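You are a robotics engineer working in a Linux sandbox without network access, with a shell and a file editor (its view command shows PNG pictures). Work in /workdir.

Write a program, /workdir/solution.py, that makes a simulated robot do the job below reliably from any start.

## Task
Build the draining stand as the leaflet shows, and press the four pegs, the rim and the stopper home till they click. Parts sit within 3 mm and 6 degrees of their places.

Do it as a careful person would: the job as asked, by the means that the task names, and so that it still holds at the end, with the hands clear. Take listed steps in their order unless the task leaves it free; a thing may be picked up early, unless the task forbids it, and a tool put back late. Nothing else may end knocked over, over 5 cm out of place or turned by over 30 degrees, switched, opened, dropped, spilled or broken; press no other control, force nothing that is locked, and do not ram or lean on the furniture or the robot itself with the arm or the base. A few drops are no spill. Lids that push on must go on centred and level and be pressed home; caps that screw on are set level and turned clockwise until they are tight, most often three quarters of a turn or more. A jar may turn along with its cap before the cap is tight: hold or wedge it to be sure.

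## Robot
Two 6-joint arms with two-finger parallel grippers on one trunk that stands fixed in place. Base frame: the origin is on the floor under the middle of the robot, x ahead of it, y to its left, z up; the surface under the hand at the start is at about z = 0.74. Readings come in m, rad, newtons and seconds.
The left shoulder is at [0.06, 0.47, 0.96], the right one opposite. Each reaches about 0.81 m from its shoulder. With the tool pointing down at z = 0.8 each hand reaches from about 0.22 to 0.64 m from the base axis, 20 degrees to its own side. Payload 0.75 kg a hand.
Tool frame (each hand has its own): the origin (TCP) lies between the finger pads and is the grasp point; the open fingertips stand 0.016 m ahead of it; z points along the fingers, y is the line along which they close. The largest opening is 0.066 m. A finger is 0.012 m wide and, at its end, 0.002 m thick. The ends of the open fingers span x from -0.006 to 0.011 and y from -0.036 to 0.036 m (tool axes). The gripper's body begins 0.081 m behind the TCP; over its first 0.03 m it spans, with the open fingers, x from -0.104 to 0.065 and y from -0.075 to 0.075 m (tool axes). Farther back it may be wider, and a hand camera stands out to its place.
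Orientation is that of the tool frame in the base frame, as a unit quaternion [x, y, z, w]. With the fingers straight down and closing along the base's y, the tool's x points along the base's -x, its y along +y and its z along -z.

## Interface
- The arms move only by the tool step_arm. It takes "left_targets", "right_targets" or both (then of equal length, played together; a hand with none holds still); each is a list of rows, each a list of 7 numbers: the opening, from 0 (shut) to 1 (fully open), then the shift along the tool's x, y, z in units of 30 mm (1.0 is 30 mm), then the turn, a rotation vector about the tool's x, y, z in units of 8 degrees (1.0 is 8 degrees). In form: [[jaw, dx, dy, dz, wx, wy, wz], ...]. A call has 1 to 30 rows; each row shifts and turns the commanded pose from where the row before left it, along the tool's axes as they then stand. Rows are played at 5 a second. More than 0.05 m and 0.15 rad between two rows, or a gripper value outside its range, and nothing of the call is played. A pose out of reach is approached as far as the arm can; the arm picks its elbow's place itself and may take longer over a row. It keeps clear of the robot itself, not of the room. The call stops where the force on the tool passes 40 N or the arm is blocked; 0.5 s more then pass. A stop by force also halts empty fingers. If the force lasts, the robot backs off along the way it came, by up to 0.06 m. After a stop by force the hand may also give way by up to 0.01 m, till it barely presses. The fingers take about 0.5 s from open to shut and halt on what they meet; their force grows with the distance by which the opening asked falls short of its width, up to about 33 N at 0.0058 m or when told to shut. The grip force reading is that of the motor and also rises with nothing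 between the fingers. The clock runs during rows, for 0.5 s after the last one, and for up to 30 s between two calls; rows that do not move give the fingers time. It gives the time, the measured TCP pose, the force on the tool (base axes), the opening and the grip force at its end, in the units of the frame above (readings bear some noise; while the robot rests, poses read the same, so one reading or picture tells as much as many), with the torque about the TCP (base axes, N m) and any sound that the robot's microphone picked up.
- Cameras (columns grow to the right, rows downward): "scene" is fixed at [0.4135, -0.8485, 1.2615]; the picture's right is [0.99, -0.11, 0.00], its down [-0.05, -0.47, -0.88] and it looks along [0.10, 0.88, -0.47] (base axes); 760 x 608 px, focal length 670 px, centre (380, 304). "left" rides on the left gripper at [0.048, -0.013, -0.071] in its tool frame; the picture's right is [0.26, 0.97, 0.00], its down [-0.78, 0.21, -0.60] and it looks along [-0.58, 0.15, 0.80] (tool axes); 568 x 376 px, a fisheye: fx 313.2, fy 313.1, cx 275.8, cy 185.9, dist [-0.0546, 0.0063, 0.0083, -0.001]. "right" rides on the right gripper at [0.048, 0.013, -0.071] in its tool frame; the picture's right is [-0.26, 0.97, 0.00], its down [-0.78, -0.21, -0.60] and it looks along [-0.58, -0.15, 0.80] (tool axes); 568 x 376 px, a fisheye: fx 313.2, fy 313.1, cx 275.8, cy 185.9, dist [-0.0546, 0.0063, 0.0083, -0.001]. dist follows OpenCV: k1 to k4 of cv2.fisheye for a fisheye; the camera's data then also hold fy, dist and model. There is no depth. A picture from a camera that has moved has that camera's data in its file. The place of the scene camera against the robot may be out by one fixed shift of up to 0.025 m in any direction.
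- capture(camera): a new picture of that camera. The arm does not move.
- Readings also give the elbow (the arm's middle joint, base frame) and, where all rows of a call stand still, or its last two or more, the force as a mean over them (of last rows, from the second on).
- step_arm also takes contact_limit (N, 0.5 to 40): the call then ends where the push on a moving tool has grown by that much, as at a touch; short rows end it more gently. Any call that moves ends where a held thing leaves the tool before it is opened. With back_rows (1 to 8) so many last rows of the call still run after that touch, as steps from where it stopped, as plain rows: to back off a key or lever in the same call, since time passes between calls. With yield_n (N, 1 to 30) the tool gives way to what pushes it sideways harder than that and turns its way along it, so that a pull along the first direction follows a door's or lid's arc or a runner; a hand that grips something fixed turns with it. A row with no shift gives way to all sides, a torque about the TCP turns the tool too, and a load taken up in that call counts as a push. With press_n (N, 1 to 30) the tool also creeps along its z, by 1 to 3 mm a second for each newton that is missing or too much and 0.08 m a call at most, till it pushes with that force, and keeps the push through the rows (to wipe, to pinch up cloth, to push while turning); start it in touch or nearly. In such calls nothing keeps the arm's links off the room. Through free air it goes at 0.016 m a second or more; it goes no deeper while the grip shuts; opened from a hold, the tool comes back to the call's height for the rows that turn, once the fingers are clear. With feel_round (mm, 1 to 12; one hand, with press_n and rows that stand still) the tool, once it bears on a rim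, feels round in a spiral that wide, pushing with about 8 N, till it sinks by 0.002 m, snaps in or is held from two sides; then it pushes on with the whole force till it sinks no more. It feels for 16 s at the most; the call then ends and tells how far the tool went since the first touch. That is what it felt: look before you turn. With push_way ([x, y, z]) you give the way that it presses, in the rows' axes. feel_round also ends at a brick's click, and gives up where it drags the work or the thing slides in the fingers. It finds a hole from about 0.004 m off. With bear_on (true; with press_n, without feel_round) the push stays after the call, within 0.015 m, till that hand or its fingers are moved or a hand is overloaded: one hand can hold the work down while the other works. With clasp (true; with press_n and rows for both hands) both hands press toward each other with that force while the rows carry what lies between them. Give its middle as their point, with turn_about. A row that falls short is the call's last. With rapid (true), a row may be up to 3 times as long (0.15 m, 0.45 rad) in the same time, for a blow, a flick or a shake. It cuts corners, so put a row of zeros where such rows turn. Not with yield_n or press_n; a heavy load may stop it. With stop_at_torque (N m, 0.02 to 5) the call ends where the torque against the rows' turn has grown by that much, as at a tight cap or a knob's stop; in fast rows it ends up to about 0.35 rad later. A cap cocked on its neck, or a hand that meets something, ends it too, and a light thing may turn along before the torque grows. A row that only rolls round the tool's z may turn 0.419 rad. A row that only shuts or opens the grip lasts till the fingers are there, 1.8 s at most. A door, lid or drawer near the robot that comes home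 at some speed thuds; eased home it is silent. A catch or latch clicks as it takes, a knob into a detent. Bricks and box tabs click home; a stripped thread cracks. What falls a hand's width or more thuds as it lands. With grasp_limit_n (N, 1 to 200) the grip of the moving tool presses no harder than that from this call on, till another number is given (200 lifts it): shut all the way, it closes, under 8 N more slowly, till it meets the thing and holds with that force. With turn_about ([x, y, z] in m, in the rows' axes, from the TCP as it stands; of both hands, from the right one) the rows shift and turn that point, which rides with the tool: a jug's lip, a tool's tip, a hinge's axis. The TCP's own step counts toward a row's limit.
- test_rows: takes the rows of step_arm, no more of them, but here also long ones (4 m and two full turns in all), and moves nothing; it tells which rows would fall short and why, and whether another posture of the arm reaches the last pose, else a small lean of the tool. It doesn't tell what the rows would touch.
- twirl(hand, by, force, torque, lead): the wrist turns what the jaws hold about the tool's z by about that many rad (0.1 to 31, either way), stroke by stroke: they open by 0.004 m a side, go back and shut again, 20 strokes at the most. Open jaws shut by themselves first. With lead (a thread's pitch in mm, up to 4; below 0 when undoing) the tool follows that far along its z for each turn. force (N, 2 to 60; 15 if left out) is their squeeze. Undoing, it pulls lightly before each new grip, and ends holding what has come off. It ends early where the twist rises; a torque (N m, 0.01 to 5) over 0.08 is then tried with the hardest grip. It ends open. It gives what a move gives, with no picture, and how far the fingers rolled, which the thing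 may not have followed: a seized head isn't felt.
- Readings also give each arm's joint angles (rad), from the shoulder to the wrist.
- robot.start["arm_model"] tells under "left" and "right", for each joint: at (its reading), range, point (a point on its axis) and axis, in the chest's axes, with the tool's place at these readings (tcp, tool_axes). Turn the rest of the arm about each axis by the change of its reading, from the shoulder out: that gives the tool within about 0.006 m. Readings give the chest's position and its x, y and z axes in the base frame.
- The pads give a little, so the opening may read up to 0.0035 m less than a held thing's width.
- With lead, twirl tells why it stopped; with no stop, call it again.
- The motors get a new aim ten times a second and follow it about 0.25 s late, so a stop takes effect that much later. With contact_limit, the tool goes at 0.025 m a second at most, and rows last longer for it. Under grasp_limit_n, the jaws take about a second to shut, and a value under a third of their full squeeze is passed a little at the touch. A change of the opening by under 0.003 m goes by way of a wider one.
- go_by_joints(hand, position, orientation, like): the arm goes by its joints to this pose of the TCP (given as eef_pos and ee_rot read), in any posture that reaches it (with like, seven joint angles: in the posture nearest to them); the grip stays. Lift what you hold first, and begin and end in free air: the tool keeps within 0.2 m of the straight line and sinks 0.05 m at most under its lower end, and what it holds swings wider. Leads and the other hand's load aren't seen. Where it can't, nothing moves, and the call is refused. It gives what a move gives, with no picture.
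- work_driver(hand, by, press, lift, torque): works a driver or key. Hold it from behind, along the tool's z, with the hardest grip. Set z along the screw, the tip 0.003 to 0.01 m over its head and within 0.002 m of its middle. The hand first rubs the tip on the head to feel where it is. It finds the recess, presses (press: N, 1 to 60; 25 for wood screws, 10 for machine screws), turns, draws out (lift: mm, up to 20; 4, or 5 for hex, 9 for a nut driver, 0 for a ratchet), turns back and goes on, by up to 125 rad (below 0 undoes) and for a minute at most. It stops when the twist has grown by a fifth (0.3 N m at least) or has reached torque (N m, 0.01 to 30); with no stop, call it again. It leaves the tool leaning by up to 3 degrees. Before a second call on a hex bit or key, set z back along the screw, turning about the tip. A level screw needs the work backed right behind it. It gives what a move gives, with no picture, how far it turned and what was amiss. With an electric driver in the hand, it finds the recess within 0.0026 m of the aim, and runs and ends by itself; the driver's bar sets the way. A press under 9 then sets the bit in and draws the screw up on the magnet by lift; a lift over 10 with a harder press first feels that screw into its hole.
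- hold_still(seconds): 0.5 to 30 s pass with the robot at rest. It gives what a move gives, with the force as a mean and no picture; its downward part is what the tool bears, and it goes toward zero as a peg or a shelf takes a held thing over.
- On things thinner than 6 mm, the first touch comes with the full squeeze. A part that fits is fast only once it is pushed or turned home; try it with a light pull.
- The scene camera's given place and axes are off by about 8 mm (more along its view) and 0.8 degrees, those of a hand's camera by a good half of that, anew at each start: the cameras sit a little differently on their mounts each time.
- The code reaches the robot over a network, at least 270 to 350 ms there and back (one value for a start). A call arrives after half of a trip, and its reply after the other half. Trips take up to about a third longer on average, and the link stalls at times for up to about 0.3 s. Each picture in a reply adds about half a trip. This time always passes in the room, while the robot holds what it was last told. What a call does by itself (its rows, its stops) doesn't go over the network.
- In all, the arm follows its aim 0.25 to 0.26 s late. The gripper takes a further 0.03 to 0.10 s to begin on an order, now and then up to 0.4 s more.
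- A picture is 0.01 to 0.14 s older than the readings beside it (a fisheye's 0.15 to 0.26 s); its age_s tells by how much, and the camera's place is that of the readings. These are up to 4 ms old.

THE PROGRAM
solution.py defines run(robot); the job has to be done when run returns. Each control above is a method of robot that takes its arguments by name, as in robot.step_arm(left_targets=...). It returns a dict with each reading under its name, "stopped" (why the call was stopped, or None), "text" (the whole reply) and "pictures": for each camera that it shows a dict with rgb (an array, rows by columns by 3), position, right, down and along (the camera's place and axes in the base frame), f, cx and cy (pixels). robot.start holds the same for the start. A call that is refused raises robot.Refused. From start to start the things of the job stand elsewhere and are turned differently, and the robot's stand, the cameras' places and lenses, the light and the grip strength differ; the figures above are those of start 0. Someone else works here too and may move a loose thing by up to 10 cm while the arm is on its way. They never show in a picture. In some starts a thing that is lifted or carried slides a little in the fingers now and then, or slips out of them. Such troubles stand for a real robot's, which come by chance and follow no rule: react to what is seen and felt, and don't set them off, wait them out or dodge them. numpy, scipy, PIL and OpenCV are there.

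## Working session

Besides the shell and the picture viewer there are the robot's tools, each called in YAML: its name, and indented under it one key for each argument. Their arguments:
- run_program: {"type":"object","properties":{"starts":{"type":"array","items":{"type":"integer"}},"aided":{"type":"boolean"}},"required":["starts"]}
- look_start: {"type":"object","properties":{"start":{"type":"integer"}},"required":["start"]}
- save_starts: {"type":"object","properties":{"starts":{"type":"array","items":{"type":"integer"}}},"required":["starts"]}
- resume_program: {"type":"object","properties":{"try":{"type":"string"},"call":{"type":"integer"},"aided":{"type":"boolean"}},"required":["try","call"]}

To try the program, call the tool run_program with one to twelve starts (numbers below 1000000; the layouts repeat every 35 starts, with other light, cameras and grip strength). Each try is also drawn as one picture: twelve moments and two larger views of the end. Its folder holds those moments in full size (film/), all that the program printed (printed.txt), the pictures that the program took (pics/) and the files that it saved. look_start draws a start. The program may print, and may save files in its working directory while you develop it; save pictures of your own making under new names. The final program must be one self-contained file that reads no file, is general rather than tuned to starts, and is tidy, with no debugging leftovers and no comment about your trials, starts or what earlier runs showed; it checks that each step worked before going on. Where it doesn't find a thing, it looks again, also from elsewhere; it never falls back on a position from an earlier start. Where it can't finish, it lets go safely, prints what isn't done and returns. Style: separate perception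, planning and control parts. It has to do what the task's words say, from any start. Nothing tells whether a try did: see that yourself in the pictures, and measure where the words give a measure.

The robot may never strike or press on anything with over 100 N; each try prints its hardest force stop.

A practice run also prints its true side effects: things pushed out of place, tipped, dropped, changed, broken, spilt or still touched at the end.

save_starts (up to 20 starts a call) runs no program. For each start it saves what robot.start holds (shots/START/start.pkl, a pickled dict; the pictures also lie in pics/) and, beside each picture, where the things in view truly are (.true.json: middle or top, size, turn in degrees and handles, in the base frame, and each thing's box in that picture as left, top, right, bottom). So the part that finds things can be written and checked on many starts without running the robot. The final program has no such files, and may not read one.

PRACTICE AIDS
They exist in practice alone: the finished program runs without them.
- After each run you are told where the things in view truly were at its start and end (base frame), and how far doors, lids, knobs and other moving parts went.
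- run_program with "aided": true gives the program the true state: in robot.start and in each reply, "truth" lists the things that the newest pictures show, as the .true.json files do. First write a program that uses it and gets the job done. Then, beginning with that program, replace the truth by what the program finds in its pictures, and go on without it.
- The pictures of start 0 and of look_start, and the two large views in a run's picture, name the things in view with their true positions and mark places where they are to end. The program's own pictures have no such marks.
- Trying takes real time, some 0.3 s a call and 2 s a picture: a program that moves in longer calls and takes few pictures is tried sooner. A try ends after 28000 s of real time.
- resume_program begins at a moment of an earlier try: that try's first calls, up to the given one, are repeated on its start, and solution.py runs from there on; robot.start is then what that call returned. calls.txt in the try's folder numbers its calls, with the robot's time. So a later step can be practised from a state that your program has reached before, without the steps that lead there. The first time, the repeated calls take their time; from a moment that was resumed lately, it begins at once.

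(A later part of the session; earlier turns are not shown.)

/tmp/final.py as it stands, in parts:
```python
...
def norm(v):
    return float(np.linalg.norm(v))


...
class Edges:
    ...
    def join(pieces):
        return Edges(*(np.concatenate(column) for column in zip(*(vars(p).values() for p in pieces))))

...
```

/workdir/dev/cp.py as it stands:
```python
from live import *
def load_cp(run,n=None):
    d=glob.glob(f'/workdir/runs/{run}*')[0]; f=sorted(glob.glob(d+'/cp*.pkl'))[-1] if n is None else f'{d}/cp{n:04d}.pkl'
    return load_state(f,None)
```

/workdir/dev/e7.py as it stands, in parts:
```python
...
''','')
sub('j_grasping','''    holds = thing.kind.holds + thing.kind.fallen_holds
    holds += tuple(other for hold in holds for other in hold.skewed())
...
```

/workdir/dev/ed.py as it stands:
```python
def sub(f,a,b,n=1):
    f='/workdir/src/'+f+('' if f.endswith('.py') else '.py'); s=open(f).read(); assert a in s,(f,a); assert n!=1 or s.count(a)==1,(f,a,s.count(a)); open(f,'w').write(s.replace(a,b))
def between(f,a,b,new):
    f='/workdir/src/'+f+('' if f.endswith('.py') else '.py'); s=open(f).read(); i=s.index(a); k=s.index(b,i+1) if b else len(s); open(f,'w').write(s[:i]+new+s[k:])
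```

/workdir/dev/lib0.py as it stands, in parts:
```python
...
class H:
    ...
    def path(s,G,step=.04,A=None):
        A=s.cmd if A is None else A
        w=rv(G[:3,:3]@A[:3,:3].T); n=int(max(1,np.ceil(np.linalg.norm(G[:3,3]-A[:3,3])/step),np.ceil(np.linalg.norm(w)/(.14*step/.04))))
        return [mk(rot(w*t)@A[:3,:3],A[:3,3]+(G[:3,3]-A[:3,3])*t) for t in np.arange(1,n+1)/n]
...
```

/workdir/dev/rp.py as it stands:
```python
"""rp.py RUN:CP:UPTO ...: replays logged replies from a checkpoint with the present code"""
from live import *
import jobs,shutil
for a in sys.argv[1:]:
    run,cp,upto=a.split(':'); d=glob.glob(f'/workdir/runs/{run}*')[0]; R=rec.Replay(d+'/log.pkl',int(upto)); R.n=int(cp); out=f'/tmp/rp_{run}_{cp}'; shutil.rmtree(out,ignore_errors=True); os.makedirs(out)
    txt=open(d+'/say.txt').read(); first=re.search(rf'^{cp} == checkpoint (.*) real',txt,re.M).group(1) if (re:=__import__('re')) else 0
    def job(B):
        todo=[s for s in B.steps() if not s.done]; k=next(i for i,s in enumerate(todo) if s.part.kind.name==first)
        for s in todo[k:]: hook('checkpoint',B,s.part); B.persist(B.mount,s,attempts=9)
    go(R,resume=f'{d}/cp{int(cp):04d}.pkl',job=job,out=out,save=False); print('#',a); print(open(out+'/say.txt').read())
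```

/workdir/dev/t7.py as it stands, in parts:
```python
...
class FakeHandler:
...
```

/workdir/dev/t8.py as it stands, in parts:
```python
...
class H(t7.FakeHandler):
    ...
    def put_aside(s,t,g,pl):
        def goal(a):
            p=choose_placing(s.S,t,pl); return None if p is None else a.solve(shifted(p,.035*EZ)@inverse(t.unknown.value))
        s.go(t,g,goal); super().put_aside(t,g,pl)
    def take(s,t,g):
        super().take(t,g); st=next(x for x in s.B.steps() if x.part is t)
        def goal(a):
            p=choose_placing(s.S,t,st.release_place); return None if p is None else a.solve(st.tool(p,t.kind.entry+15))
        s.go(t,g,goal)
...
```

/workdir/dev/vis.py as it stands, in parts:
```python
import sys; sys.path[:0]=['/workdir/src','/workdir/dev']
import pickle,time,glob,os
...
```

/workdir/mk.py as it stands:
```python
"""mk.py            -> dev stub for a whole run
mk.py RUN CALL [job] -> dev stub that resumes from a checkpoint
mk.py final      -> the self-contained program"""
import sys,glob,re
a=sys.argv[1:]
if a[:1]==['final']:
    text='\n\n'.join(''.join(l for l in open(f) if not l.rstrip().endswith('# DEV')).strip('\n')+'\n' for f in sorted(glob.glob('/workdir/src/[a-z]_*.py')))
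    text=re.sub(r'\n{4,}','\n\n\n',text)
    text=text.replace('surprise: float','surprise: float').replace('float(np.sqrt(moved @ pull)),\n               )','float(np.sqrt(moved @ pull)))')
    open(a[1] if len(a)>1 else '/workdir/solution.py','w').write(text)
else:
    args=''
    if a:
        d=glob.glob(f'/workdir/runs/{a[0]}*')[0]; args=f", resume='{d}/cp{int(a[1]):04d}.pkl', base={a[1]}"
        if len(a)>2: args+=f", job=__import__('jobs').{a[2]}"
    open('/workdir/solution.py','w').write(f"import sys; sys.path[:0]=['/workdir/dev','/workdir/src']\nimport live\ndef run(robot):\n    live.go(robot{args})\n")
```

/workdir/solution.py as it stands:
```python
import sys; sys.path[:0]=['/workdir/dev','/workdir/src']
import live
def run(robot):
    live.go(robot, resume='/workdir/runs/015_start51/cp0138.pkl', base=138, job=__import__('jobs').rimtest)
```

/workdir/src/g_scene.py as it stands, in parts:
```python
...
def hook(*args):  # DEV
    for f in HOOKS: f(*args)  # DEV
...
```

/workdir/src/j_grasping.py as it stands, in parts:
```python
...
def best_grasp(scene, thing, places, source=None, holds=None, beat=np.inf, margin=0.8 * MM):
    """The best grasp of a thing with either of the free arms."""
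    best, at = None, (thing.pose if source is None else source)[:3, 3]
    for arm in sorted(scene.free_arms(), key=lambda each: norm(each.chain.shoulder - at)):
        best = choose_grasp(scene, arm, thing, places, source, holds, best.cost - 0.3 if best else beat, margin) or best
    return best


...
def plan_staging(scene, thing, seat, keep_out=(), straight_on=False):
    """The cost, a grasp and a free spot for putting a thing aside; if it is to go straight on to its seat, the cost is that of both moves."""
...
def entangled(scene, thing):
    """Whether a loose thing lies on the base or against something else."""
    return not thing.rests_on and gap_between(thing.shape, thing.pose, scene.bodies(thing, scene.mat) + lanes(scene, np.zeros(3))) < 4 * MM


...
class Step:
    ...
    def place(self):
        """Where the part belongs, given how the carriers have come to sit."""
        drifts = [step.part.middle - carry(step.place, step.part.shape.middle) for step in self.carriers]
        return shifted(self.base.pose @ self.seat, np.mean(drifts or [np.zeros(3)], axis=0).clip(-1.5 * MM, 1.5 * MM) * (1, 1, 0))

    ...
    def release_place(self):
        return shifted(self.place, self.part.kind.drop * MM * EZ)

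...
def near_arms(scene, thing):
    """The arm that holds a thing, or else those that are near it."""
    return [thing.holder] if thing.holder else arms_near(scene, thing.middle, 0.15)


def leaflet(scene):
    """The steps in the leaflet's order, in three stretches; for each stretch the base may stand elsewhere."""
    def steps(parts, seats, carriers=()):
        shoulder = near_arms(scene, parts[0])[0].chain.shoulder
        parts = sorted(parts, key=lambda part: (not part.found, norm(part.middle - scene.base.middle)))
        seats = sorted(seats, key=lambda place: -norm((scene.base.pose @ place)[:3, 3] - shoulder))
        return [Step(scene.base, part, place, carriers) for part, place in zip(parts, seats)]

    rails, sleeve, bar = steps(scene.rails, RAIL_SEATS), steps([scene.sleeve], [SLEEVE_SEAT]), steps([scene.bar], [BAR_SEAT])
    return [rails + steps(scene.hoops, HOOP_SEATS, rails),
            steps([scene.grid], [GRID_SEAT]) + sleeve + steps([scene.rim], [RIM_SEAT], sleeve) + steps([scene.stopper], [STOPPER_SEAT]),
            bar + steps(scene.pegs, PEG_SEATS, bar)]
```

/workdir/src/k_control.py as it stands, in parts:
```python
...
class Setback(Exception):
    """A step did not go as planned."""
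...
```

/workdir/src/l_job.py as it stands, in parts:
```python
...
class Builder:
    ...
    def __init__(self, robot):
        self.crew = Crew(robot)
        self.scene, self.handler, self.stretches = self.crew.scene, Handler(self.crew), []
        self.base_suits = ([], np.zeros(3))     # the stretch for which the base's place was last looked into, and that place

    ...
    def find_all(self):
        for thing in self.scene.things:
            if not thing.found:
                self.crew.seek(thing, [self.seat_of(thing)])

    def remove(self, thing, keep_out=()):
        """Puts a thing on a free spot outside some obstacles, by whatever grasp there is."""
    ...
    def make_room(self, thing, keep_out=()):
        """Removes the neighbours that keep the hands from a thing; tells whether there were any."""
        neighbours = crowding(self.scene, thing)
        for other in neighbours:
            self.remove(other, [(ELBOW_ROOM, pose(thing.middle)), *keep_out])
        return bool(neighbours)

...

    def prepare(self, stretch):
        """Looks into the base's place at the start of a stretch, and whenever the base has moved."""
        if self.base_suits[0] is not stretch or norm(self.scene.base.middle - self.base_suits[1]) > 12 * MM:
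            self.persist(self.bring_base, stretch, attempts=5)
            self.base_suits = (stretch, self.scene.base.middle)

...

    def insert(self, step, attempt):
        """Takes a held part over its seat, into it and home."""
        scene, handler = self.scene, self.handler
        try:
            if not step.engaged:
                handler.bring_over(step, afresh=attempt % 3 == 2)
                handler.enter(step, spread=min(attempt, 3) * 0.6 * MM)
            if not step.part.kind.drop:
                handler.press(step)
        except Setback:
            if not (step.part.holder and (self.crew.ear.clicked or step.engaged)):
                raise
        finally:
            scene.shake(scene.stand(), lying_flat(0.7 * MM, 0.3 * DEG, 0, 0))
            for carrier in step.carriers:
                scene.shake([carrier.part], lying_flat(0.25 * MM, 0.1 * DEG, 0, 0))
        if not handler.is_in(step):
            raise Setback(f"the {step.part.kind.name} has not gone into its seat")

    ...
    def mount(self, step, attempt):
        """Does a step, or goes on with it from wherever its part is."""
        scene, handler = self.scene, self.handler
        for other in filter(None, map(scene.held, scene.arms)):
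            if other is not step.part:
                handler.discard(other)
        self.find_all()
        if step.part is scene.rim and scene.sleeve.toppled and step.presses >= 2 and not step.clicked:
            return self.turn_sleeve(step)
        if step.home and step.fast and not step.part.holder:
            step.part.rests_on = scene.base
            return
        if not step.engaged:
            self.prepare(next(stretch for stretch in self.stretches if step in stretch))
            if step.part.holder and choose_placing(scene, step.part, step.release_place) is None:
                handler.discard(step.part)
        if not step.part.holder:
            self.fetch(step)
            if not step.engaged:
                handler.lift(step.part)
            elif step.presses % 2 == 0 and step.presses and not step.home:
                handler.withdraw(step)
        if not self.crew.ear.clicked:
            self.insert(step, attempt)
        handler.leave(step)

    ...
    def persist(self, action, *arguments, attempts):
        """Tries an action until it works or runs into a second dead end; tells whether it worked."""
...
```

```bash
cd /workdir/dev; cat > /tmp/e1.py <<'E'
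import sys; sys.path.insert(0,'/workdir/dev')
from ed import *
between('l_job','    def prepare(self, stretch):','    def insert(','''    def suit_base(self, steps):
        """Looks into the base's place for some steps; tells whether it was moved."""
        before = self.scene.base.middle
        self.persist(self.bring_base, steps, attempts=5)
        self.base_suits = (steps, self.scene.base.middle)
        return norm(self.scene.base.middle - before) > 12 * MM

    def prepare(self, step):
        """The base's place is looked into at the start of a stretch, and whenever the base has moved."""
        if step not in self.base_suits[0] or norm(self.scene.base.middle - self.base_suits[1]) > 12 * MM:
            self.suit_base(next(stretch for stretch in self.stretches if step in stretch))

    def choose_part(self, step):
        """Gives a step the one of the like parts that is best to take; returns that grasp, or None."""
        scene, best, chosen = self.scene, None, step
        rivals = [other for other in self.steps() if other is not step and other.part.kind is step.part.kind and other.part.found and not other.done]
        if not rivals or step.engaged or entangled(scene, step.part) or gone_astray(scene, step, rivals[-1]):
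            rivals = []
        for other in [step] + rivals:
            if best is None or best.cost > 1.2:
                grasp = best_grasp(scene, other.part, step.release_place[None], beat=best.cost - 0.4 if best else np.inf)
                best, chosen = (grasp, other) if grasp else (best, chosen)
        step.part, chosen.part = chosen.part, step.part
        return best

    def fetch(self, step):
        """Takes a step's part with a grip that suits its seat, by way of a better spot if need be."""
        grasp = self.choose_part(step)
        if grasp is None and not step.engaged and self.make_room(step.part):
            grasp = self.choose_part(step)
        scene, part = self.scene, step.part
        if not step.engaged and (grasp is None or grasp.cost > 2.5):
            cost, first, spot = plan_staging(scene, part, step.release_place, straight_on=True)
            hook('say', f' direct {grasp and grasp.cost} staged {cost}')  # DEV
            if first and (grasp is None or cost < grasp.cost):
                self.handler.put_aside(part, first, spot)
                self.find_all()
                grasp = best_grasp(scene, part, step.release_place[None])
            elif grasp is None:
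                if not self.suit_base([step]):
                    self.remove(part)
                grasp = best_grasp(scene, part, step.release_place[None])
        if grasp is None:
            raise Setback(f"no hand can take the {part.kind.name} to its seat")
        self.handler.take(part, grasp)

''')
sub('l_job','self.prepare(next(stretch for stretch in self.stretches if step in stretch))','self.prepare(step)')
sub('l_job',"# the stretch for which the base's place was last looked into","# the steps for which the base's place was last looked into")
sub('j_grasping','def leaflet(scene):','''def gone_astray(scene, step, later):
    """Whether a step's part has fallen on the side of an arm for which a later seat would be even farther off."""
    shoulder = near_arms(scene, step.part)[0].chain.shoulder
    return step.part.toppled and norm(step.place[:3, 3] - shoulder) < norm(later.place[:3, 3] - shoulder)


def leaflet(scene):''')
E
python /tmp/e1.py; cat t9.py t10.py | head -60
```

```text
"""t9.py RUN a-b [index]: the finder on the views of some calls"""
from cp import *
def scene_at(run,a,b,base=0):
    d=glob.glob(f'/workdir/runs/{run}*')[0]; cps=sorted(int(f[-8:-4]) for f in glob.glob(d+'/cp*.pkl')); B=load_cp(run,cps[0]); S=B.scene
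    log=rec.read(d+'/log.pkl'); V={}
    for o in rec.read(d+'/obs.pkl'):
        if a<=o['n']<=b and log[o['n']][0]=='capture' and o['n'] not in V:
            arm=S.left if o['arm']=='left' else S.right; v=S.view(arm,rec.unpack(log[o['n']][2])['pictures'][arm.name]); v.picture.pose=o['cam']; v.n=o['n']
            v.picture.blocked=np.unpackbits(o['blocked']).reshape(376,568); V[o['n']]=v; last=o
    for t,e in zip(S.things,last['things']):
        t.found=e[1]; t.unknown.value=e[2]; t.holder=None; t.rests_on=S.base if e[4] else t.rests_on if t.found else None
    return S,list(V.values())
if __name__=='__main__':
    a,b=map(int,sys.argv[2].split('-')); S,V=scene_at(sys.argv[1],a,b)
    t=S.things[int(sys.argv[3])] if len(sys.argv)>3 else next(t for t in S.things if not t.found); t.found=False
    print(len(V),'views',t.kind.name,'last',t.middle*1e3)
    HOOKS[:]=[lambda n,*x: print('  ',carry(x[2],t.shape.middle)*1e3,x[2][:3,2],'->',carry(x[3],t.shape.middle)*1e3,x[3][:3,2],round(x[4],2)) if n=='trial' else None]
    t0=time.time(); G=fallen_guesses(S,t.kind,V); print('guess time',round(time.time()-t0,1))
    sc,pl,_=best_guess(S,t,G,V); print('best',sc,round(time.time()-t0,1))
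    ims=[]
    for v in V[:6]:
        f=refine(v.picture,t.shape,pl,pl,VIEW_NOISE,S.bodies(t),(3,2)) if pl is not None else None
        im=draw(v.picture,{t:f},1,str(v.n)); im[strays(S,v,t.shape)>0,2]=200; ims.append(im)
    sheet(ims,'../v/s.png',3)
"""the cloud finder against the stored survey results"""
from t3 import *
from live import load_state
def stored(s):
    S0,V,truth=survey_views(s); S=load_state(f'/tmp/S_{s}.pkl',None); arm={S0.left:S.left,S0.right:S.right}
    for v in V:
        v.arm=arm[v.arm]; v.postures={arm[a]:p for a,p in v.postures.items()}; v.picture.colours=v.picture.classify(v.arm.cast); S.observe([v])
    return S,V
if __name__=='__main__':
  for s in sys.argv[1:]:
    S,V=stored(s); out=[]; t0=time.time()
    for t in[S.bar,*S.rails,S.sleeve,S.rim,S.grid,S.stopper,S.pegs[1],S.hoops[2]]:
        old=t.pose; m=t.middle; ref=best_guess(S,t,[(old,scatter(1e-3,.02),1)],V)[0]; t.found=False
        G=fallen_guesses(S,t.kind,V); sc,pl,_=best_guess(S,t,G,V); t.found=True
        out.append(f'{t.kind.name[:5]} n{len(G)} {sc:.2f}/{ref:.2f}'+(f' {norm(carry(pl,t.shape.middle)-m)*1e3:.0f}mm {angle_between(pl[:3,2],old[:3,2])/DEG:.0f}d' if pl is not None else ''))
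    print(s[4:],f'{time.time()-t0:.0f}s',' | '.join(out),flush=True)
```

```bash
cd /workdir/dev; python - <<'E'
from ed import *
sub('l_job','if not self.suit_base([step]):','if entangled(scene, part) or not self.suit_base([step]):')
E
cat > t11.py <<'E'
"""t11.py RUN:CP ...: plans the next step offline from a checkpoint"""
from cp import *
import t7
for a in sys.argv[1:]:
    run,n=a.split(':'); B=load_cp(run,int(n)); S=B.scene; out=[]; B.handler=t7.FakeHandler(S,out); B.handler.recover=lambda:0; t0=time.time()
    HOOKS[:]=[lambda n,*x: print(x[0]) if n=='say' else None]
    st=next(s for s in B.steps() if not s.done)
    for k in range(3):
        try: B.prepare(st); B.fetch(st); break
        except Setback as e: out.append(f'FAIL({e})')
    print(a,f'{time.time()-t0:.0f}s',' '.join(out))
E
python t11.py 015_start47:445 | cut -c1-250
```

```text
 direct None staged inf
base shift [ -55.1 -130.     0. ]
 direct None staged 6.421058557193087
015_start47:445 69s <grid r0.5 to 492,-309> <stopp r0.0 to 392,-284> <hoop r1.1 to 473,-459> [-55,-0 l0.4] [-0,-130 r0.4] FAIL(no hand can take the hoop to its seat) <hoop r3.8 to 390,71> hoo l2.7
```

```bash
cd /workdir/dev; python rp.py 015_start44:34:78 015_start45:34:60 2>&1 | cut -c1-200 | head -60; cd ..; python mk.py; cat solution.py
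```

```text
# 015_start44:34:78
34 == checkpoint rail real 0 cpu 0
34 base shift [-49.52   0.     0.  ]
34  aside peg bar to [438.61 291.4  752.  ] yaw 90
34  grip peg bar left cost 0.1 (0, 0, np.float64(11.0)) lean 0 gap 45
38    settle [0.29 0.53 0.45]
39    gripped 27.5 of 28.0
41    held 0.87 gap 27.5
41    set down at [438.61 291.4  762.  ] drop 0 unrest 0
48  grip base left cost 0.7 (0, -97.5, 12.5) lean 10 gap 21
53    settle [-0.13  0.    0.82]
54    gripped 4.0 of 4
59    hauled [480.39  24.48 752.23] -88.7
59  grip rail left cost 1.3 (0, 0, np.float64(10.0)) lean 30 gap 39
62    MOVED rail [ 1.03 -0.05 -0.88 -0.62 -2.7  -0.19] 141 0.83 -> 161 0.95
64    settle [-0.74 -0.07 -0.83]
65    gripped 21.4 of 22.0
67    held 0.87 gap 21.4
68    watch 0.08 -> 0.65
71    over ['base', 'rail']: miss 1.37 h 26.6 tilt 0.1 l0.88 r0.94 F [12.5 -7.3 -0.4] gap 21.4
72    settle [0.01 0.08 0.48 0.25 0.08 0.76]
72    aligned: miss 0.26 h 17.8 tilt 0.1  F [-2.4  0.6 -0.4] gap 21.4
73    pecked: miss 0.49 h 7.4 tilt 0.2  F [-6.4  3.  -1. ] gap 21.4
74    press 3: miss 0.81 h 0.7 tilt 0.2  F [10.3 -5.9 12.9] gap 21.2
78    left True False rel [-34.26  72.17   7.39]: miss 0.55 h 0.8 tilt 2.5 l0.87 r0.95 
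78 == checkpoint rail real 5 cpu 5
78  grip rail left cost 0.9 (0, 0, np.float64(10.0)) lean 20 gap 39
78 == checkpoint  real 6 cpu 6

replay diverged at 44 step_arm capture
# 015_start45:34:60
34 == checkpoint grid real 0 cpu 0
34 base shift [-0.  0.  0.]
34  grip grid right cost 1.3 (0, 0, 7.3) lean 30 gap 66
38    settle [-0.32 -1.2  -0.33]
39    gripped 47.4 of 49
41    held 0.68 gap 47.4
42    watch 0.00 -> 0.78
44 == checkpoint  real 2 cpu 2

import sys; sys.path[:0]=['/workdir/dev','/workdir/src']
import live
def run(robot):
    live.go(robot)
```

run_program:
  starts: [18,19,22,23,25,26,27,30,31,32,104,82]

```text
start 18: the program ran to its end; ended at 1084 s after 457 calls; force stops 0; side effects: none; picture: runs/018_start18/film.png
truly, at the start (base frame, m): draining base middle [0.53, 0.126, 0.763], turned -89.0 degrees; plate rail middle [0.352, 0.305, 0.761], turned 107.0 degrees; plate rail middle [0.443, 0.444, 0.761], turned -93.0 degrees; peg bar middle [0.346, 0.061, 0.762], turned 100.0 degrees; plate hoop middle [0.547, 0.496, 0.802], turned -89.0 degrees; plate hoop middle [0.548, 0.46, 0.802], turned -89.0 degrees; plate hoop middle [0.549, 0.424, 0.802], turned -89.0 degrees; plate hoop middle [0.55, 0.388, 0.802], turned -89.0 degrees; plate hoop middle [0.55, 0.352, 0.802], turned -89.0 degrees; plate hoop middle [0.551, 0.316, 0.802], turned -89.0 degrees; drain grid middle [0.413, -0.13, 0.756], turned 83.0 degrees; cutlery sleeve middle [0.514, -0.336, 0.768], turned -4.0 degrees; glass peg middle [0.594, -0.086, 0.806], turned -89.0 degrees; glass peg middle [0.595, -0.131, 0.806], turned -89.0 degrees; glass peg middle [0.596, -0.176, 0.806], turned -89.0 degrees; glass peg middle [0.597, -0.221, 0.806], turned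 -89.0 degrees
truly, at the end (base frame, m): draining base middle [0.435, 0.131, 0.763], turned -88.0 degrees; plate rail middle [0.506, 0.167, 0.769], turned -88.0 degrees; plate rail middle [0.436, 0.165, 0.769], turned -88.0 degrees; peg bar middle [0.372, 0.163, 0.77], turned 92.0 degrees; plate hoop middle [0.469, 0.236, 0.806], turned -88.0 degrees; plate hoop middle [0.47, 0.208, 0.806], turned -88.0 degrees; plate hoop middle [0.47, 0.18, 0.806], turned -88.0 degrees; plate hoop middle [0.471, 0.152, 0.806], turned -88.0 degrees; plate hoop middle [0.472, 0.124, 0.806], turned -88.0 degrees; plate hoop middle [0.474, 0.096, 0.806], turned -88.0 degrees; cutlery sleeve middle [0.485, 0.028, 0.802], turned 157.0 degrees; glass peg middle [0.37, 0.229, 0.814], turned -30.0 degrees; glass peg middle [0.371, 0.185, 0.814], turned -30.0 degrees; glass peg middle [0.373, 0.14, 0.814], turned -89.0 degrees; glass peg middle [0.375, 0.097, 0.814], turned -104.0 degrees; sleeve rim middle [0.485, 0.028, 0.846], turned 138.0 degrees
The stand is built.

start 19: the program ran to its end; ended at 1048 s after 447 calls; force stops 0; side effects: none; picture: runs/018_start19/film.png
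truly, at the start (base frame, m): draining base middle [0.575, 0.015, 0.763], turned -90.0 degrees; plate rail middle [0.415, 0.28, 0.761], turned -90.0 degrees; plate rail middle [0.499, 0.341, 0.761], turned -84.0 degrees; peg bar middle [0.404, -0.027, 0.762], turned 85.0 degrees; plate hoop middle [0.6, 0.385, 0.802], turned -90.0 degrees; plate hoop middle [0.6, 0.349, 0.802], turned -90.0 degrees; plate hoop middle [0.6, 0.313, 0.802], turned -90.0 degrees; plate hoop middle [0.6, 0.277, 0.802], turned -90.0 degrees; plate hoop middle [0.6, 0.241, 0.802], turned -90.0 degrees; plate hoop middle [0.6, 0.205, 0.802], turned -90.0 degrees; drain grid middle [0.584, -0.438, 0.744], turned -2.0 degrees; cutlery sleeve middle [0.521, -0.29, 0.794], turned 3.0 degrees; glass peg middle [0.635, -0.197, 0.806], turned -90.0 degrees; glass peg middle [0.635, -0.242, 0.806], turned -90.0 degrees; glass peg middle [0.635, -0.287, 0.806], turned -90.0 degrees; glass peg middle [0.635, -0.332, 0.806], turned -90.0 degrees
truly, at the end (base frame, m): draining base middle [0.481, 0.022, 0.763], turned -89.0 degrees; plate rail middle [0.552, 0.057, 0.769], turned -89.0 degrees; plate rail middle [0.482, 0.056, 0.769], turned -89.0 degrees; peg bar middle [0.418, 0.054, 0.77], turned -88.0 degrees; plate hoop middle [0.515, 0.126, 0.806], turned -89.0 degrees; plate hoop middle [0.516, 0.099, 0.806], turned -89.0 degrees; plate hoop middle [0.516, 0.071, 0.806], turned -89.0 degrees; plate hoop middle [0.517, 0.043, 0.806], turned -89.0 degrees; plate hoop middle [0.518, 0.014, 0.806], turned -89.0 degrees; plate hoop middle [0.519, -0.014, 0.806], turned -89.0 degrees; cutlery sleeve middle [0.528, -0.082, 0.802], turned 71.0 degrees; glass peg middle [0.417, 0.12, 0.815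], turned -88.0 degrees; glass peg middle [0.418, 0.076, 0.814], turned -74.0 degrees; glass peg middle [0.419, 0.032, 0.815], turned -43.0 degrees; glass peg middle [0.42, -0.012, 0.814], turned -45.0 degrees; sleeve rim middle [0.528, -0.082, 0.846], turned -161.0 degrees
Setback: the hoop is not seen in its seat.
The stand is built.

start 22: the program ran to its end; ended at 1154 s after 469 calls; force stops 0; side effects: none; picture: runs/018_start22/film.png
truly, at the start (base frame, m): draining base middle [0.525, 0.015, 0.763], turned -90.0 degrees; plate rail middle [0.365, 0.28, 0.761], turned -90.0 degrees; plate rail middle [0.455, 0.278, 0.761], turned 84.0 degrees; peg bar middle [0.374, -0.004, 0.762], turned -78.0 degrees; plate hoop middle [0.55, 0.385, 0.802], turned -90.0 degrees; plate hoop middle [0.55, 0.349, 0.802], turned -90.0 degrees; plate hoop middle [0.55, 0.313, 0.802], turned -90.0 degrees; plate hoop middle [0.55, 0.277, 0.802], turned -90.0 degrees; plate hoop middle [0.55, 0.241, 0.802], turned -90.0 degrees; plate hoop middle [0.55, 0.205, 0.802], turned -90.0 degrees; drain grid middle [0.453, -0.197, 0.756], turned 47.0 degrees; cutlery sleeve middle [0.668, -0.315, 0.782], turned -19.0 degrees; glass peg middle [0.585, -0.198, 0.806], turned -90.0 degrees; glass peg middle [0.585, -0.243, 0.806], turned -90.0 degrees; glass peg middle [0.585, -0.288, 0.806], turned -90.0 degrees; glass peg middle [0.585, -0.333, 0.806], turned -90.0 degrees
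truly, at the end (base frame, m): draining base middle [0.432, 0.02, 0.763], turned -89.0 degrees; plate rail middle [0.433, 0.054, 0.769], turned -89.0 degrees; plate rail middle [0.503, 0.055, 0.769], turned -89.0 degrees; peg bar middle [0.37, 0.052, 0.77], turned -89.0 degrees; plate hoop middle [0.467, 0.125, 0.806], turned -89.0 degrees; plate hoop middle [0.467, 0.097, 0.806], turned -89.0 degrees; plate hoop middle [0.468, 0.069, 0.806], turned 91.0 degrees; plate hoop middle [0.469, 0.041, 0.806], turned -89.0 degrees; plate hoop middle [0.469, 0.013, 0.806], turned -89.0 degrees; plate hoop middle [0.47, -0.015, 0.806], turned -89.0 degrees; cutlery sleeve middle [0.479, -0.084, 0.802], turned 26.0 degrees; glass peg middle [0.369, 0.118, 0.814], turned -106.0 degrees; glass peg middle [0.37, 0.074, 0.815], turned -106.0 degrees; glass peg middle [0.371, 0.03, 0.814], turned -89.0 degrees; glass peg middle [0.371, -0.013, 0.814], turned -89.0 degrees; sleeve rim middle [0.479, -0.084, 0.846], turned -118.0 degrees
Setback: the peg bar lies otherwise than it seemed.
Setback: the stopper lies otherwise than it seemed.
The stand is built.

start 23: the program ran to its end; ended at 1235 s after 508 calls; force stops 0; side effects: none; picture: runs/018_start23/film.png
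truly, at the start (base frame, m): draining base middle [0.526, 0.049, 0.763], turned -90.0 degrees; plate rail middle [0.344, 0.404, 0.761], turned -80.0 degrees; plate rail middle [0.419, 0.313, 0.761], turned -90.0 degrees; peg bar middle [0.371, 0.048, 0.762], turned -90.0 degrees; plate hoop middle [0.548, 0.419, 0.802], turned -90.0 degrees; plate hoop middle [0.549, 0.383, 0.802], turned -90.0 degrees; plate hoop middle [0.549, 0.347, 0.802], turned -90.0 degrees; plate hoop middle [0.549, 0.311, 0.802], turned -90.0 degrees; plate hoop middle [0.55, 0.275, 0.802], turned -90.0 degrees; plate hoop middle [0.55, 0.239, 0.802], turned -90.0 degrees; drain grid middle [0.703, -0.228, 0.744], turned 145.0 degrees; cutlery sleeve middle [0.512, -0.197, 0.794], turned -78.0 degrees; glass peg middle [0.588, -0.163, 0.806], turned -90.0 degrees; glass peg middle [0.588, -0.208, 0.806], turned -90.0 degrees; glass peg middle [0.589, -0.253, 0.806], turned -90.0 degrees; glass peg middle [0.589, -0.298, 0.806], turned -90.0 degrees
truly, at the end (base frame, m): draining base middle [0.521, 0.026, 0.763], turned -89.0 degrees; plate rail middle [0.522, 0.06, 0.769], turned 91.0 degrees; plate rail middle [0.592, 0.061, 0.769], turned -89.0 degrees; peg bar middle [0.458, 0.059, 0.77], turned -89.0 degrees; plate hoop middle [0.556, 0.131, 0.806], turned -89.0 degrees; plate hoop middle [0.556, 0.103, 0.806], turned -89.0 degrees; plate hoop middle [0.557, 0.075, 0.806], turned -89.0 degrees; plate hoop middle [0.557, 0.047, 0.806], turned -89.0 degrees; plate hoop middle [0.557, 0.019, 0.806], turned -89.0 degrees; plate hoop middle [0.558, -0.009, 0.806], turned -89.0 degrees; cutlery sleeve middle [0.567, -0.078, 0.802], turned -134.0 degrees; glass peg middle [0.457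, 0.125, 0.814], turned -106.0 degrees; glass peg middle [0.458, 0.081, 0.814], turned -103.0 degrees; glass peg middle [0.459, 0.037, 0.814], turned -119.0 degrees; glass peg middle [0.459, -0.007, 0.814], turned -119.0 degrees; sleeve rim middle [0.567, -0.078, 0.846], turned -153.0 degrees
Setback: the hoop does not enter its seat.
Setback: the hoop does not enter its seat.
Setback: the hoop is not home.
The stand is built.

start 25: the program ran to its end; ended at 968 s after 421 calls; force stops 0; side effects: none; picture: runs/018_start25/film.png
truly, at the start (base frame, m): draining base middle [0.525, 0.015, 0.763], turned -90.0 degrees; plate rail middle [0.34, 0.315, 0.761], turned -108.0 degrees; plate rail middle [0.421, 0.319, 0.761], turned 91.0 degrees; peg bar middle [0.329, -0.08, 0.762], turned 88.0 degrees; plate hoop middle [0.55, 0.385, 0.802], turned -90.0 degrees; plate hoop middle [0.55, 0.349, 0.802], turned -90.0 degrees; plate hoop middle [0.55, 0.313, 0.802], turned -90.0 degrees; plate hoop middle [0.55, 0.277, 0.802], turned -90.0 degrees; plate hoop middle [0.55, 0.241, 0.802], turned -90.0 degrees; plate hoop middle [0.55, 0.205, 0.802], turned -90.0 degrees; drain grid middle [0.713, -0.242, 0.744], turned -99.0 degrees; cutlery sleeve middle [0.587, -0.431, 0.782], turned 101.0 degrees; glass peg middle [0.585, -0.197, 0.806], turned -90.0 degrees; glass peg middle [0.585, -0.242, 0.806], turned -90.0 degrees; glass peg middle [0.585, -0.287, 0.806], turned -90.0 degrees; glass peg middle [0.585, -0.332, 0.806], turned -90.0 degrees
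truly, at the end (base frame, m): draining base middle [0.482, 0.022, 0.763], turned -89.0 degrees; plate rail middle [0.483, 0.056, 0.769], turned 91.0 degrees; plate rail middle [0.553, 0.057, 0.769], turned 91.0 degrees; peg bar middle [0.419, 0.055, 0.77], turned 91.0 degrees; plate hoop middle [0.517, 0.126, 0.806], turned 91.0 degrees; plate hoop middle [0.517, 0.098, 0.806], turned -89.0 degrees; plate hoop middle [0.518, 0.07, 0.806], turned -89.0 degrees; plate hoop middle [0.518, 0.042, 0.806], turned -89.0 degrees; plate hoop middle [0.519, 0.015, 0.806], turned -89.0 degrees; plate hoop middle [0.52, -0.013, 0.806], turned -89.0 degrees; cutlery sleeve middle [0.529, -0.081, 0.802], turned 60.0 degrees; glass peg middle [0.418, 0.121, 0.814], turned -105.0 degrees; glass peg middle [0.419, 0.077, 0.814], turned -104.0 degrees; glass peg middle [0.42, 0.032, 0.814], turned -104.0 degrees; glass peg middle [0.421, -0.012, 0.814], turned -88.0 degrees; sleeve rim middle [0.529, -0.081, 0.846], turned -116.0 degrees
The stand is built.

start 26: the program ran to its end; ended at 1009 s after 426 calls; force stops 0; side effects: none; picture: runs/018_start26/film.png
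truly, at the start (base frame, m): draining base middle [0.525, 0.015, 0.763], turned -90.0 degrees; plate rail middle [0.343, 0.314, 0.761], turned 91.0 degrees; plate rail middle [0.464, 0.288, 0.761], turned 88.0 degrees; peg bar middle [0.37, 0.015, 0.762], turned -90.0 degrees; plate hoop middle [0.55, 0.385, 0.802], turned -90.0 degrees; plate hoop middle [0.55, 0.349, 0.802], turned -90.0 degrees; plate hoop middle [0.55, 0.313, 0.802], turned -90.0 degrees; plate hoop middle [0.55, 0.277, 0.802], turned -90.0 degrees; plate hoop middle [0.55, 0.241, 0.802], turned -90.0 degrees; plate hoop middle [0.55, 0.205, 0.802], turned -90.0 degrees; drain grid middle [0.431, -0.402, 0.751], turned -140.0 degrees; cutlery sleeve middle [0.471, -0.284, 0.794], turned -5.0 degrees; glass peg middle [0.585, -0.197, 0.806], turned -90.0 degrees; glass peg middle [0.585, -0.242, 0.806], turned -90.0 degrees; glass peg middle [0.585, -0.287, 0.806], turned -90.0 degrees; glass peg middle [0.585, -0.332, 0.806], turned -90.0 degrees
truly, at the end (base frame, m): draining base middle [0.481, 0.02, 0.763], turned -89.0 degrees; plate rail middle [0.552, 0.055, 0.769], turned 91.0 degrees; plate rail middle [0.482, 0.054, 0.769], turned 91.0 degrees; peg bar middle [0.419, 0.053, 0.77], turned -89.0 degrees; plate hoop middle [0.516, 0.125, 0.806], turned 91.0 degrees; plate hoop middle [0.516, 0.096, 0.806], turned -89.0 degrees; plate hoop middle [0.517, 0.069, 0.806], turned -89.0 degrees; plate hoop middle [0.518, 0.04, 0.806], turned -89.0 degrees; plate hoop middle [0.518, 0.012, 0.806], turned -89.0 degrees; plate hoop middle [0.519, -0.016, 0.806], turned -89.0 degrees; cutlery sleeve middle [0.529, -0.083, 0.802], turned 81.0 degrees; glass peg middle [0.418, 0.119, 0.814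], turned -105.0 degrees; glass peg middle [0.418, 0.075, 0.814], turned -105.0 degrees; glass peg middle [0.419, 0.031, 0.814], turned -105.0 degrees; glass peg middle [0.42, -0.013, 0.814], turned -89.0 degrees; sleeve rim middle [0.529, -0.083, 0.846], turned 170.0 degrees
The stand is built.

start 27: the program ran to its end; ended at 1012 s after 446 calls; force stops 0; side effects: none; picture: runs/018_start27/film.png
truly, at the start (base frame, m): draining base middle [0.578, 0.018, 0.763], turned -89.0 degrees; plate rail middle [0.411, 0.278, 0.761], turned -89.0 degrees; plate rail middle [0.512, 0.335, 0.761], turned 97.0 degrees; peg bar middle [0.382, -0.021, 0.762], turned 82.0 degrees; plate hoop middle [0.593, 0.388, 0.802], turned -89.0 degrees; plate hoop middle [0.594, 0.352, 0.802], turned -89.0 degrees; plate hoop middle [0.595, 0.316, 0.802], turned -89.0 degrees; plate hoop middle [0.596, 0.28, 0.802], turned -89.0 degrees; plate hoop middle [0.597, 0.244, 0.802], turned -89.0 degrees; plate hoop middle [0.598, 0.208, 0.802], turned -89.0 degrees; drain grid middle [0.439, -0.17, 0.756], turned -9.0 degrees; cutlery sleeve middle [0.68, -0.413, 0.788], turned -176.0 degrees; glass peg middle [0.644, -0.193, 0.806], turned -89.0 degrees; glass peg middle [0.645, -0.238, 0.806], turned -89.0 degrees; glass peg middle [0.646, -0.283, 0.806], turned -89.0 degrees; glass peg middle [0.647, -0.328, 0.806], turned -89.0 degrees
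truly, at the end (base frame, m): draining base middle [0.485, 0.022, 0.763], turned -87.0 degrees; plate rail middle [0.554, 0.06, 0.769], turned -87.0 degrees; plate rail middle [0.485, 0.056, 0.769], turned 93.0 degrees; peg bar middle [0.421, 0.053, 0.77], turned -87.0 degrees; plate hoop middle [0.516, 0.128, 0.806], turned -87.0 degrees; plate hoop middle [0.517, 0.1, 0.806], turned -87.0 degrees; plate hoop middle [0.519, 0.072, 0.806], turned -87.0 degrees; plate hoop middle [0.52, 0.044, 0.806], turned -87.0 degrees; plate hoop middle [0.522, 0.016, 0.806], turned -87.0 degrees; plate hoop middle [0.523, -0.012, 0.806], turned -87.0 degrees; cutlery sleeve middle [0.535, -0.079, 0.802], turned -112.0 degrees; glass peg middle [0.418, 0.118, 0.814], turned -85.0 degrees; glass peg middle [0.42, 0.074, 0.814], turned -72.0 degrees; glass peg middle [0.422, 0.03, 0.814], turned -55.0 degrees; glass peg middle [0.425, -0.013, 0.814], turned -25.0 degrees; sleeve rim middle [0.535, -0.079, 0.846], turned -160.0 degrees
Setback: the hoop does not enter its seat.
The stand is built.

start 30: the program ran to its end; ended at 1434 s after 576 calls; force stops 0; side effects: none; picture: runs/018_start30/film.png
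truly, at the start (base frame, m): draining base middle [0.525, 0.015, 0.763], turned -90.0 degrees; plate rail middle [0.431, 0.361, 0.761], turned 99.0 degrees; plate rail middle [0.573, 0.45, 0.749], turned -171.0 degrees; peg bar middle [0.349, -0.012, 0.762], turned -67.0 degrees; plate hoop middle [0.55, 0.385, 0.802], turned -90.0 degrees; plate hoop middle [0.55, 0.349, 0.802], turned -90.0 degrees; plate hoop middle [0.55, 0.313, 0.802], turned -90.0 degrees; plate hoop middle [0.55, 0.277, 0.802], turned -90.0 degrees; plate hoop middle [0.55, 0.241, 0.802], turned -90.0 degrees; plate hoop middle [0.55, 0.205, 0.802], turned -90.0 degrees; drain grid middle [0.391, -0.328, 0.756], turned -1.0 degrees; cutlery sleeve middle [0.469, -0.364, 0.794], turned -173.0 degrees; glass peg middle [0.585, -0.197, 0.806], turned -90.0 degrees; glass peg middle [0.585, -0.242, 0.806], turned -90.0 degrees; glass peg middle [0.585, -0.287, 0.806], turned -90.0 degrees; glass peg middle [0.585, -0.332, 0.806], turned -90.0 degrees
truly, at the end (base frame, m): draining base middle [0.434, 0.021, 0.763], turned -89.0 degrees; plate rail middle [0.505, 0.057, 0.769], turned 91.0 degrees; plate rail middle [0.435, 0.055, 0.769], turned -89.0 degrees; peg bar middle [0.371, 0.054, 0.77], turned -89.0 degrees; plate hoop middle [0.468, 0.127, 0.806], turned -89.0 degrees; plate hoop middle [0.468, 0.098, 0.806], turned -89.0 degrees; plate hoop middle [0.469, 0.07, 0.806], turned -89.0 degrees; plate hoop middle [0.47, 0.042, 0.806], turned -89.0 degrees; plate hoop middle [0.471, 0.014, 0.806], turned -89.0 degrees; plate hoop middle [0.471, -0.014, 0.806], turned -89.0 degrees; cutlery sleeve middle [0.48, -0.082, 0.802], turned 146.0 degrees; glass peg middle [0.369, 0.12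, 0.814], turned -90.0 degrees; glass peg middle [0.37, 0.076, 0.814], turned -91.0 degrees; glass peg middle [0.371, 0.032, 0.814], turned -89.0 degrees; glass peg middle [0.372, -0.012, 0.814], turned -88.0 degrees; sleeve rim middle [0.48, -0.082, 0.846], turned -36.0 degrees
Setback: the peg bar lies otherwise than it seemed.
Setback: the grip on the peg bar is 1 mm wide.
Setback: the grip on the peg bar is 1 mm wide.
Setback: the grip on the peg bar is 1 mm wide.
Setback: the peg bar lies otherwise than it seemed.
Setback: the peg bar lies otherwise than it seemed.
Setback: the grip on the peg bar is 1 mm wide.
Setback: the grip on the peg bar is 1 mm wide.
Setback: the grip on the peg bar is 1 mm wide.
Setback: the grip on the peg bar is 1 mm wide.
Setback: the grip on the peg bar is 1 mm wide.
Setback: the grip on the peg bar is 1 mm wide.
Not done: peg bar

start 31: the program ran to its end; ended at 1240 s after 506 calls; force stops 0; side effects: none; picture: runs/018_start31/film.png
truly, at the start (base frame, m): draining base middle [0.475, 0.115, 0.763], turned -90.0 degrees; plate rail middle [0.315, 0.38, 0.761], turned -90.0 degrees; plate rail middle [0.368, 0.472, 0.761], turned 97.0 degrees; peg bar middle [0.271, 0.075, 0.762], turned 92.0 degrees; plate hoop middle [0.5, 0.485, 0.802], turned -90.0 degrees; plate hoop middle [0.5, 0.449, 0.802], turned -90.0 degrees; plate hoop middle [0.5, 0.413, 0.802], turned -90.0 degrees; plate hoop middle [0.5, 0.377, 0.802], turned -90.0 degrees; plate hoop middle [0.5, 0.341, 0.802], turned -90.0 degrees; plate hoop middle [0.5, 0.305, 0.802], turned -90.0 degrees; drain grid middle [0.685, -0.21, 0.744], turned 4.0 degrees; cutlery sleeve middle [0.383, -0.282, 0.794], turned -125.0 degrees;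 glass peg middle [0.535, -0.097, 0.806], turned -90.0 degrees; glass peg middle [0.535, -0.142, 0.806], turned -90.0 degrees; glass peg middle [0.535, -0.187, 0.806], turned -90.0 degrees; glass peg middle [0.535, -0.232, 0.806], turned -90.0 degrees
truly, at the end (base frame, m): draining base middle [0.468, 0.091, 0.763], turned -90.0 degrees; plate rail middle [0.54, 0.126, 0.769], turned 90.0 degrees; plate rail middle [0.47, 0.126, 0.769], turned 90.0 degrees; peg bar middle [0.406, 0.125, 0.77], turned 90.0 degrees; plate hoop middle [0.505, 0.196, 0.806], turned -90.0 degrees; plate hoop middle [0.506, 0.168, 0.806], turned -90.0 degrees; plate hoop middle [0.506, 0.14, 0.806], turned -90.0 degrees; plate hoop middle [0.505, 0.112, 0.806], turned 90.0 degrees; plate hoop middle [0.505, 0.084, 0.806], turned 90.0 degrees; plate hoop middle [0.505, 0.056, 0.806], turned 90.0 degrees; cutlery sleeve middle [0.514, -0.013, 0.802], turned -176.0 degrees; glass peg middle [0.406, 0.191, 0.814], turned -107.0 degrees; glass peg middle [0.406, 0.147, 0.814], turned -92.0 degrees; glass peg middle [0.406, 0.103, 0.814], turned -105.0 degrees; glass peg middle [0.407, 0.059, 0.814], turned -105.0 degrees; sleeve rim middle [0.514, -0.013, 0.846], turned 67.0 degrees
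Setback: the peg does not enter its seat.
Setback: the peg is not home.
Setback: the peg bar does not enter its seat.
The stand is built.

start 32: the program ran to its end; ended at 1357 s after 569 calls; force stops 0; side effects: none; picture: runs/018_start32/film.png
truly, at the start (base frame, m): draining base middle [0.52, 0.018, 0.763], turned -90.0 degrees; plate rail middle [0.362, 0.32, 0.761], turned -96.0 degrees; plate rail middle [0.438, 0.45, 0.758], turned 76.0 degrees; peg bar middle [0.365, 0.017, 0.762], turned -90.0 degrees; plate hoop middle [0.543, 0.389, 0.802], turned -90.0 degrees; plate hoop middle [0.543, 0.353, 0.802], turned -90.0 degrees; plate hoop middle [0.543, 0.317, 0.802], turned -90.0 degrees; plate hoop middle [0.543, 0.281, 0.802], turned -90.0 degrees; plate hoop middle [0.544, 0.245, 0.802], turned -90.0 degrees; plate hoop middle [0.544, 0.209, 0.802], turned -90.0 degrees; drain grid middle [0.444, -0.214, 0.756], turned -92.0 degrees; cutlery sleeve middle [0.473, -0.415, 0.788], turned -173.0 degrees; glass peg middle [0.581, -0.194, 0.806], turned -90.0 degrees; glass peg middle [0.582, -0.239, 0.806], turned -90.0 degrees; glass peg middle [0.582, -0.284, 0.806], turned -90.0 degrees; glass peg middle [0.582, -0.329, 0.806], turned -90.0 degrees
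truly, at the end (base frame, m): draining base middle [0.425, 0.023, 0.763], turned -88.0 degrees; plate rail middle [0.496, 0.06, 0.769], turned -88.0 degrees; plate rail middle [0.426, 0.057, 0.769], turned -88.0 degrees; peg bar middle [0.361, 0.054, 0.77], turned -88.0 degrees; plate hoop middle [0.458, 0.128, 0.806], turned -88.0 degrees; plate hoop middle [0.459, 0.1, 0.806], turned -88.0 degrees; plate hoop middle [0.46, 0.072, 0.806], turned -88.0 degrees; plate hoop middle [0.461, 0.045, 0.806], turned -87.0 degrees; plate hoop middle [0.462, 0.017, 0.806], turned -88.0 degrees; plate hoop middle [0.464, -0.012, 0.806], turned -87.0 degrees; cutlery sleeve middle [0.475, -0.08, 0.802], turned -82.0 degrees; glass peg middle [0.359, 0.12, 0.814], turned -104.0 degrees; glass peg middle [0.362, 0.076, 0.814], turned -104.0 degrees; glass peg middle [0.363, 0.032, 0.814], turned -99.0 degrees; glass peg middle [0.364, -0.013, 0.814], turned -73.0 degrees; sleeve rim middle [0.475, -0.08, 0.846], turned 171.0 degrees
Setback: the grip on the peg bar is 2 mm wide.
Setback: the grip on the peg bar is 2 mm wide.
Setback: the grip on the peg bar is 2 mm wide.
Setback: the grip on the peg bar is 2 mm wide.
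Setback: the grip on the peg bar is 0 mm wide.
Setback: the grip on the peg bar is 1 mm wide.
Setback: the grip on the peg bar is 2 mm wide.
Setback: the grip on the peg bar is 1 mm wide.
Setback: the grip on the peg bar is 1 mm wide.
Setback: the grip on the peg bar is 2 mm wide.
Setback: the grip on the peg bar is 2 mm wide.
Setback: the grip on the peg bar is 2 mm wide.
Not done: peg bar

start 104: the program ran to its end; ended at 1173 s after 476 calls; force stops 0; side effects: none; picture: runs/018_start104/film.png
truly, at the start (base frame, m): draining base middle [0.525, 0.015, 0.763], turned -90.0 degrees; plate rail middle [0.334, 0.291, 0.761], turned 81.0 degrees; plate rail middle [0.446, 0.378, 0.761], turned 84.0 degrees; peg bar middle [0.359, -0.052, 0.762], turned -102.0 degrees; plate hoop middle [0.55, 0.385, 0.802], turned -90.0 degrees; plate hoop middle [0.55, 0.349, 0.802], turned -90.0 degrees; plate hoop middle [0.55, 0.313, 0.802], turned -90.0 degrees; plate hoop middle [0.55, 0.277, 0.802], turned -90.0 degrees; plate hoop middle [0.55, 0.241, 0.802], turned -90.0 degrees; plate hoop middle [0.55, 0.205, 0.802], turned -90.0 degrees; drain grid middle [0.668, -0.313, 0.744], turned -114.0 degrees; cutlery sleeve middle [0.317, -0.442, 0.768], turned 175.0 degrees; glass peg middle [0.585, -0.197, 0.806], turned -90.0 degrees; glass peg middle [0.585, -0.242, 0.806], turned -90.0 degrees; glass peg middle [0.585, -0.287, 0.806], turned -90.0 degrees; glass peg middle [0.585, -0.332, 0.806], turned -90.0 degrees
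truly, at the end (base frame, m): draining base middle [0.431, 0.02, 0.763], turned -89.0 degrees; plate rail middle [0.503, 0.055, 0.769], turned 91.0 degrees; plate rail middle [0.433, 0.054, 0.769], turned 91.0 degrees; peg bar middle [0.369, 0.053, 0.77], turned 91.0 degrees; plate hoop middle [0.466, 0.125, 0.806], turned -89.0 degrees; plate hoop middle [0.467, 0.097, 0.806], turned -89.0 degrees; plate hoop middle [0.467, 0.069, 0.806], turned -89.0 degrees; plate hoop middle [0.468, 0.041, 0.806], turned -89.0 degrees; plate hoop middle [0.468, 0.013, 0.806], turned -89.0 degrees; plate hoop middle [0.469, -0.015, 0.806], turned -89.0 degrees; cutlery sleeve middle [0.478, -0.083, 0.802], turned -59.0 degrees; glass peg middle [0.368, 0.119, 0.814], turned -106.0 degrees; glass peg middle [0.369, 0.075, 0.815], turned -126.0 degrees; glass peg middle [0.37, 0.031, 0.814], turned -90.0 degrees; glass peg middle [0.37, -0.013, 0.814], turned 141.0 degrees; sleeve rim middle [0.478, -0.083, 0.846], turned -34.0 degrees
Setback: the hoop does not enter its seat.
Setback: the peg has not gone into its seat.
The stand is built.

start 82: the program ran to its end; ended at 1369 s after 535 calls; force stops 0; side effects: none; picture: runs/018_start82/film.png
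truly, at the start (base frame, m): draining base middle [0.525, 0.015, 0.763], turned -90.0 degrees; plate rail middle [0.463, 0.45, 0.749], turned 176.0 degrees; plate rail middle [0.42, 0.28, 0.761], turned -90.0 degrees; peg bar middle [0.37, 0.015, 0.762], turned -90.0 degrees; plate hoop middle [0.55, 0.385, 0.802], turned -90.0 degrees; plate hoop middle [0.55, 0.349, 0.802], turned -90.0 degrees; plate hoop middle [0.55, 0.313, 0.802], turned -90.0 degrees; plate hoop middle [0.55, 0.277, 0.802], turned -90.0 degrees; plate hoop middle [0.55, 0.241, 0.802], turned -90.0 degrees; plate hoop middle [0.55, 0.205, 0.802], turned -90.0 degrees; drain grid middle [0.499, -0.176, 0.756], turned -23.0 degrees; cutlery sleeve middle [0.384, -0.458, 0.768], turned 177.0 degrees; glass peg middle [0.585, -0.197, 0.806], turned -90.0 degrees; glass peg middle [0.585, -0.242, 0.806], turned -90.0 degrees; glass peg middle [0.585, -0.287, 0.806], turned -90.0 degrees; glass peg middle [0.585, -0.332, 0.806], turned -90.0 degrees
truly, at the end (base frame, m): draining base middle [0.482, 0.023, 0.763], turned -90.0 degrees; plate rail middle [0.484, 0.057, 0.769], turned -90.0 degrees; plate rail middle [0.554, 0.058, 0.769], turned 90.0 degrees; peg bar middle [0.42, 0.056, 0.77], turned -90.0 degrees; plate hoop middle [0.518, 0.127, 0.806], turned 90.0 degrees; plate hoop middle [0.518, 0.099, 0.806], turned -90.0 degrees; plate hoop middle [0.518, 0.071, 0.806], turned -90.0 degrees; plate hoop middle [0.519, 0.043, 0.806], turned -90.0 degrees; plate hoop middle [0.519, 0.015, 0.806], turned -90.0 degrees; plate hoop middle [0.519, -0.013, 0.806], turned -90.0 degrees; cutlery sleeve middle [0.529, -0.081, 0.802], turned 85.0 degrees; glass peg middle [0.42, 0.122, 0.814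], turned -16.0 degrees; glass peg middle [0.419, 0.078, 0.814], turned -74.0 degrees; glass peg middle [0.42, 0.034, 0.814], turned -101.0 degrees; glass peg middle [0.42, -0.01, 0.814], turned 166.0 degrees; sleeve rim middle [0.529, -0.081, 0.846], turned -113.0 degrees
Setback: the rail slipped out of the fingers.
The stand is built.
```

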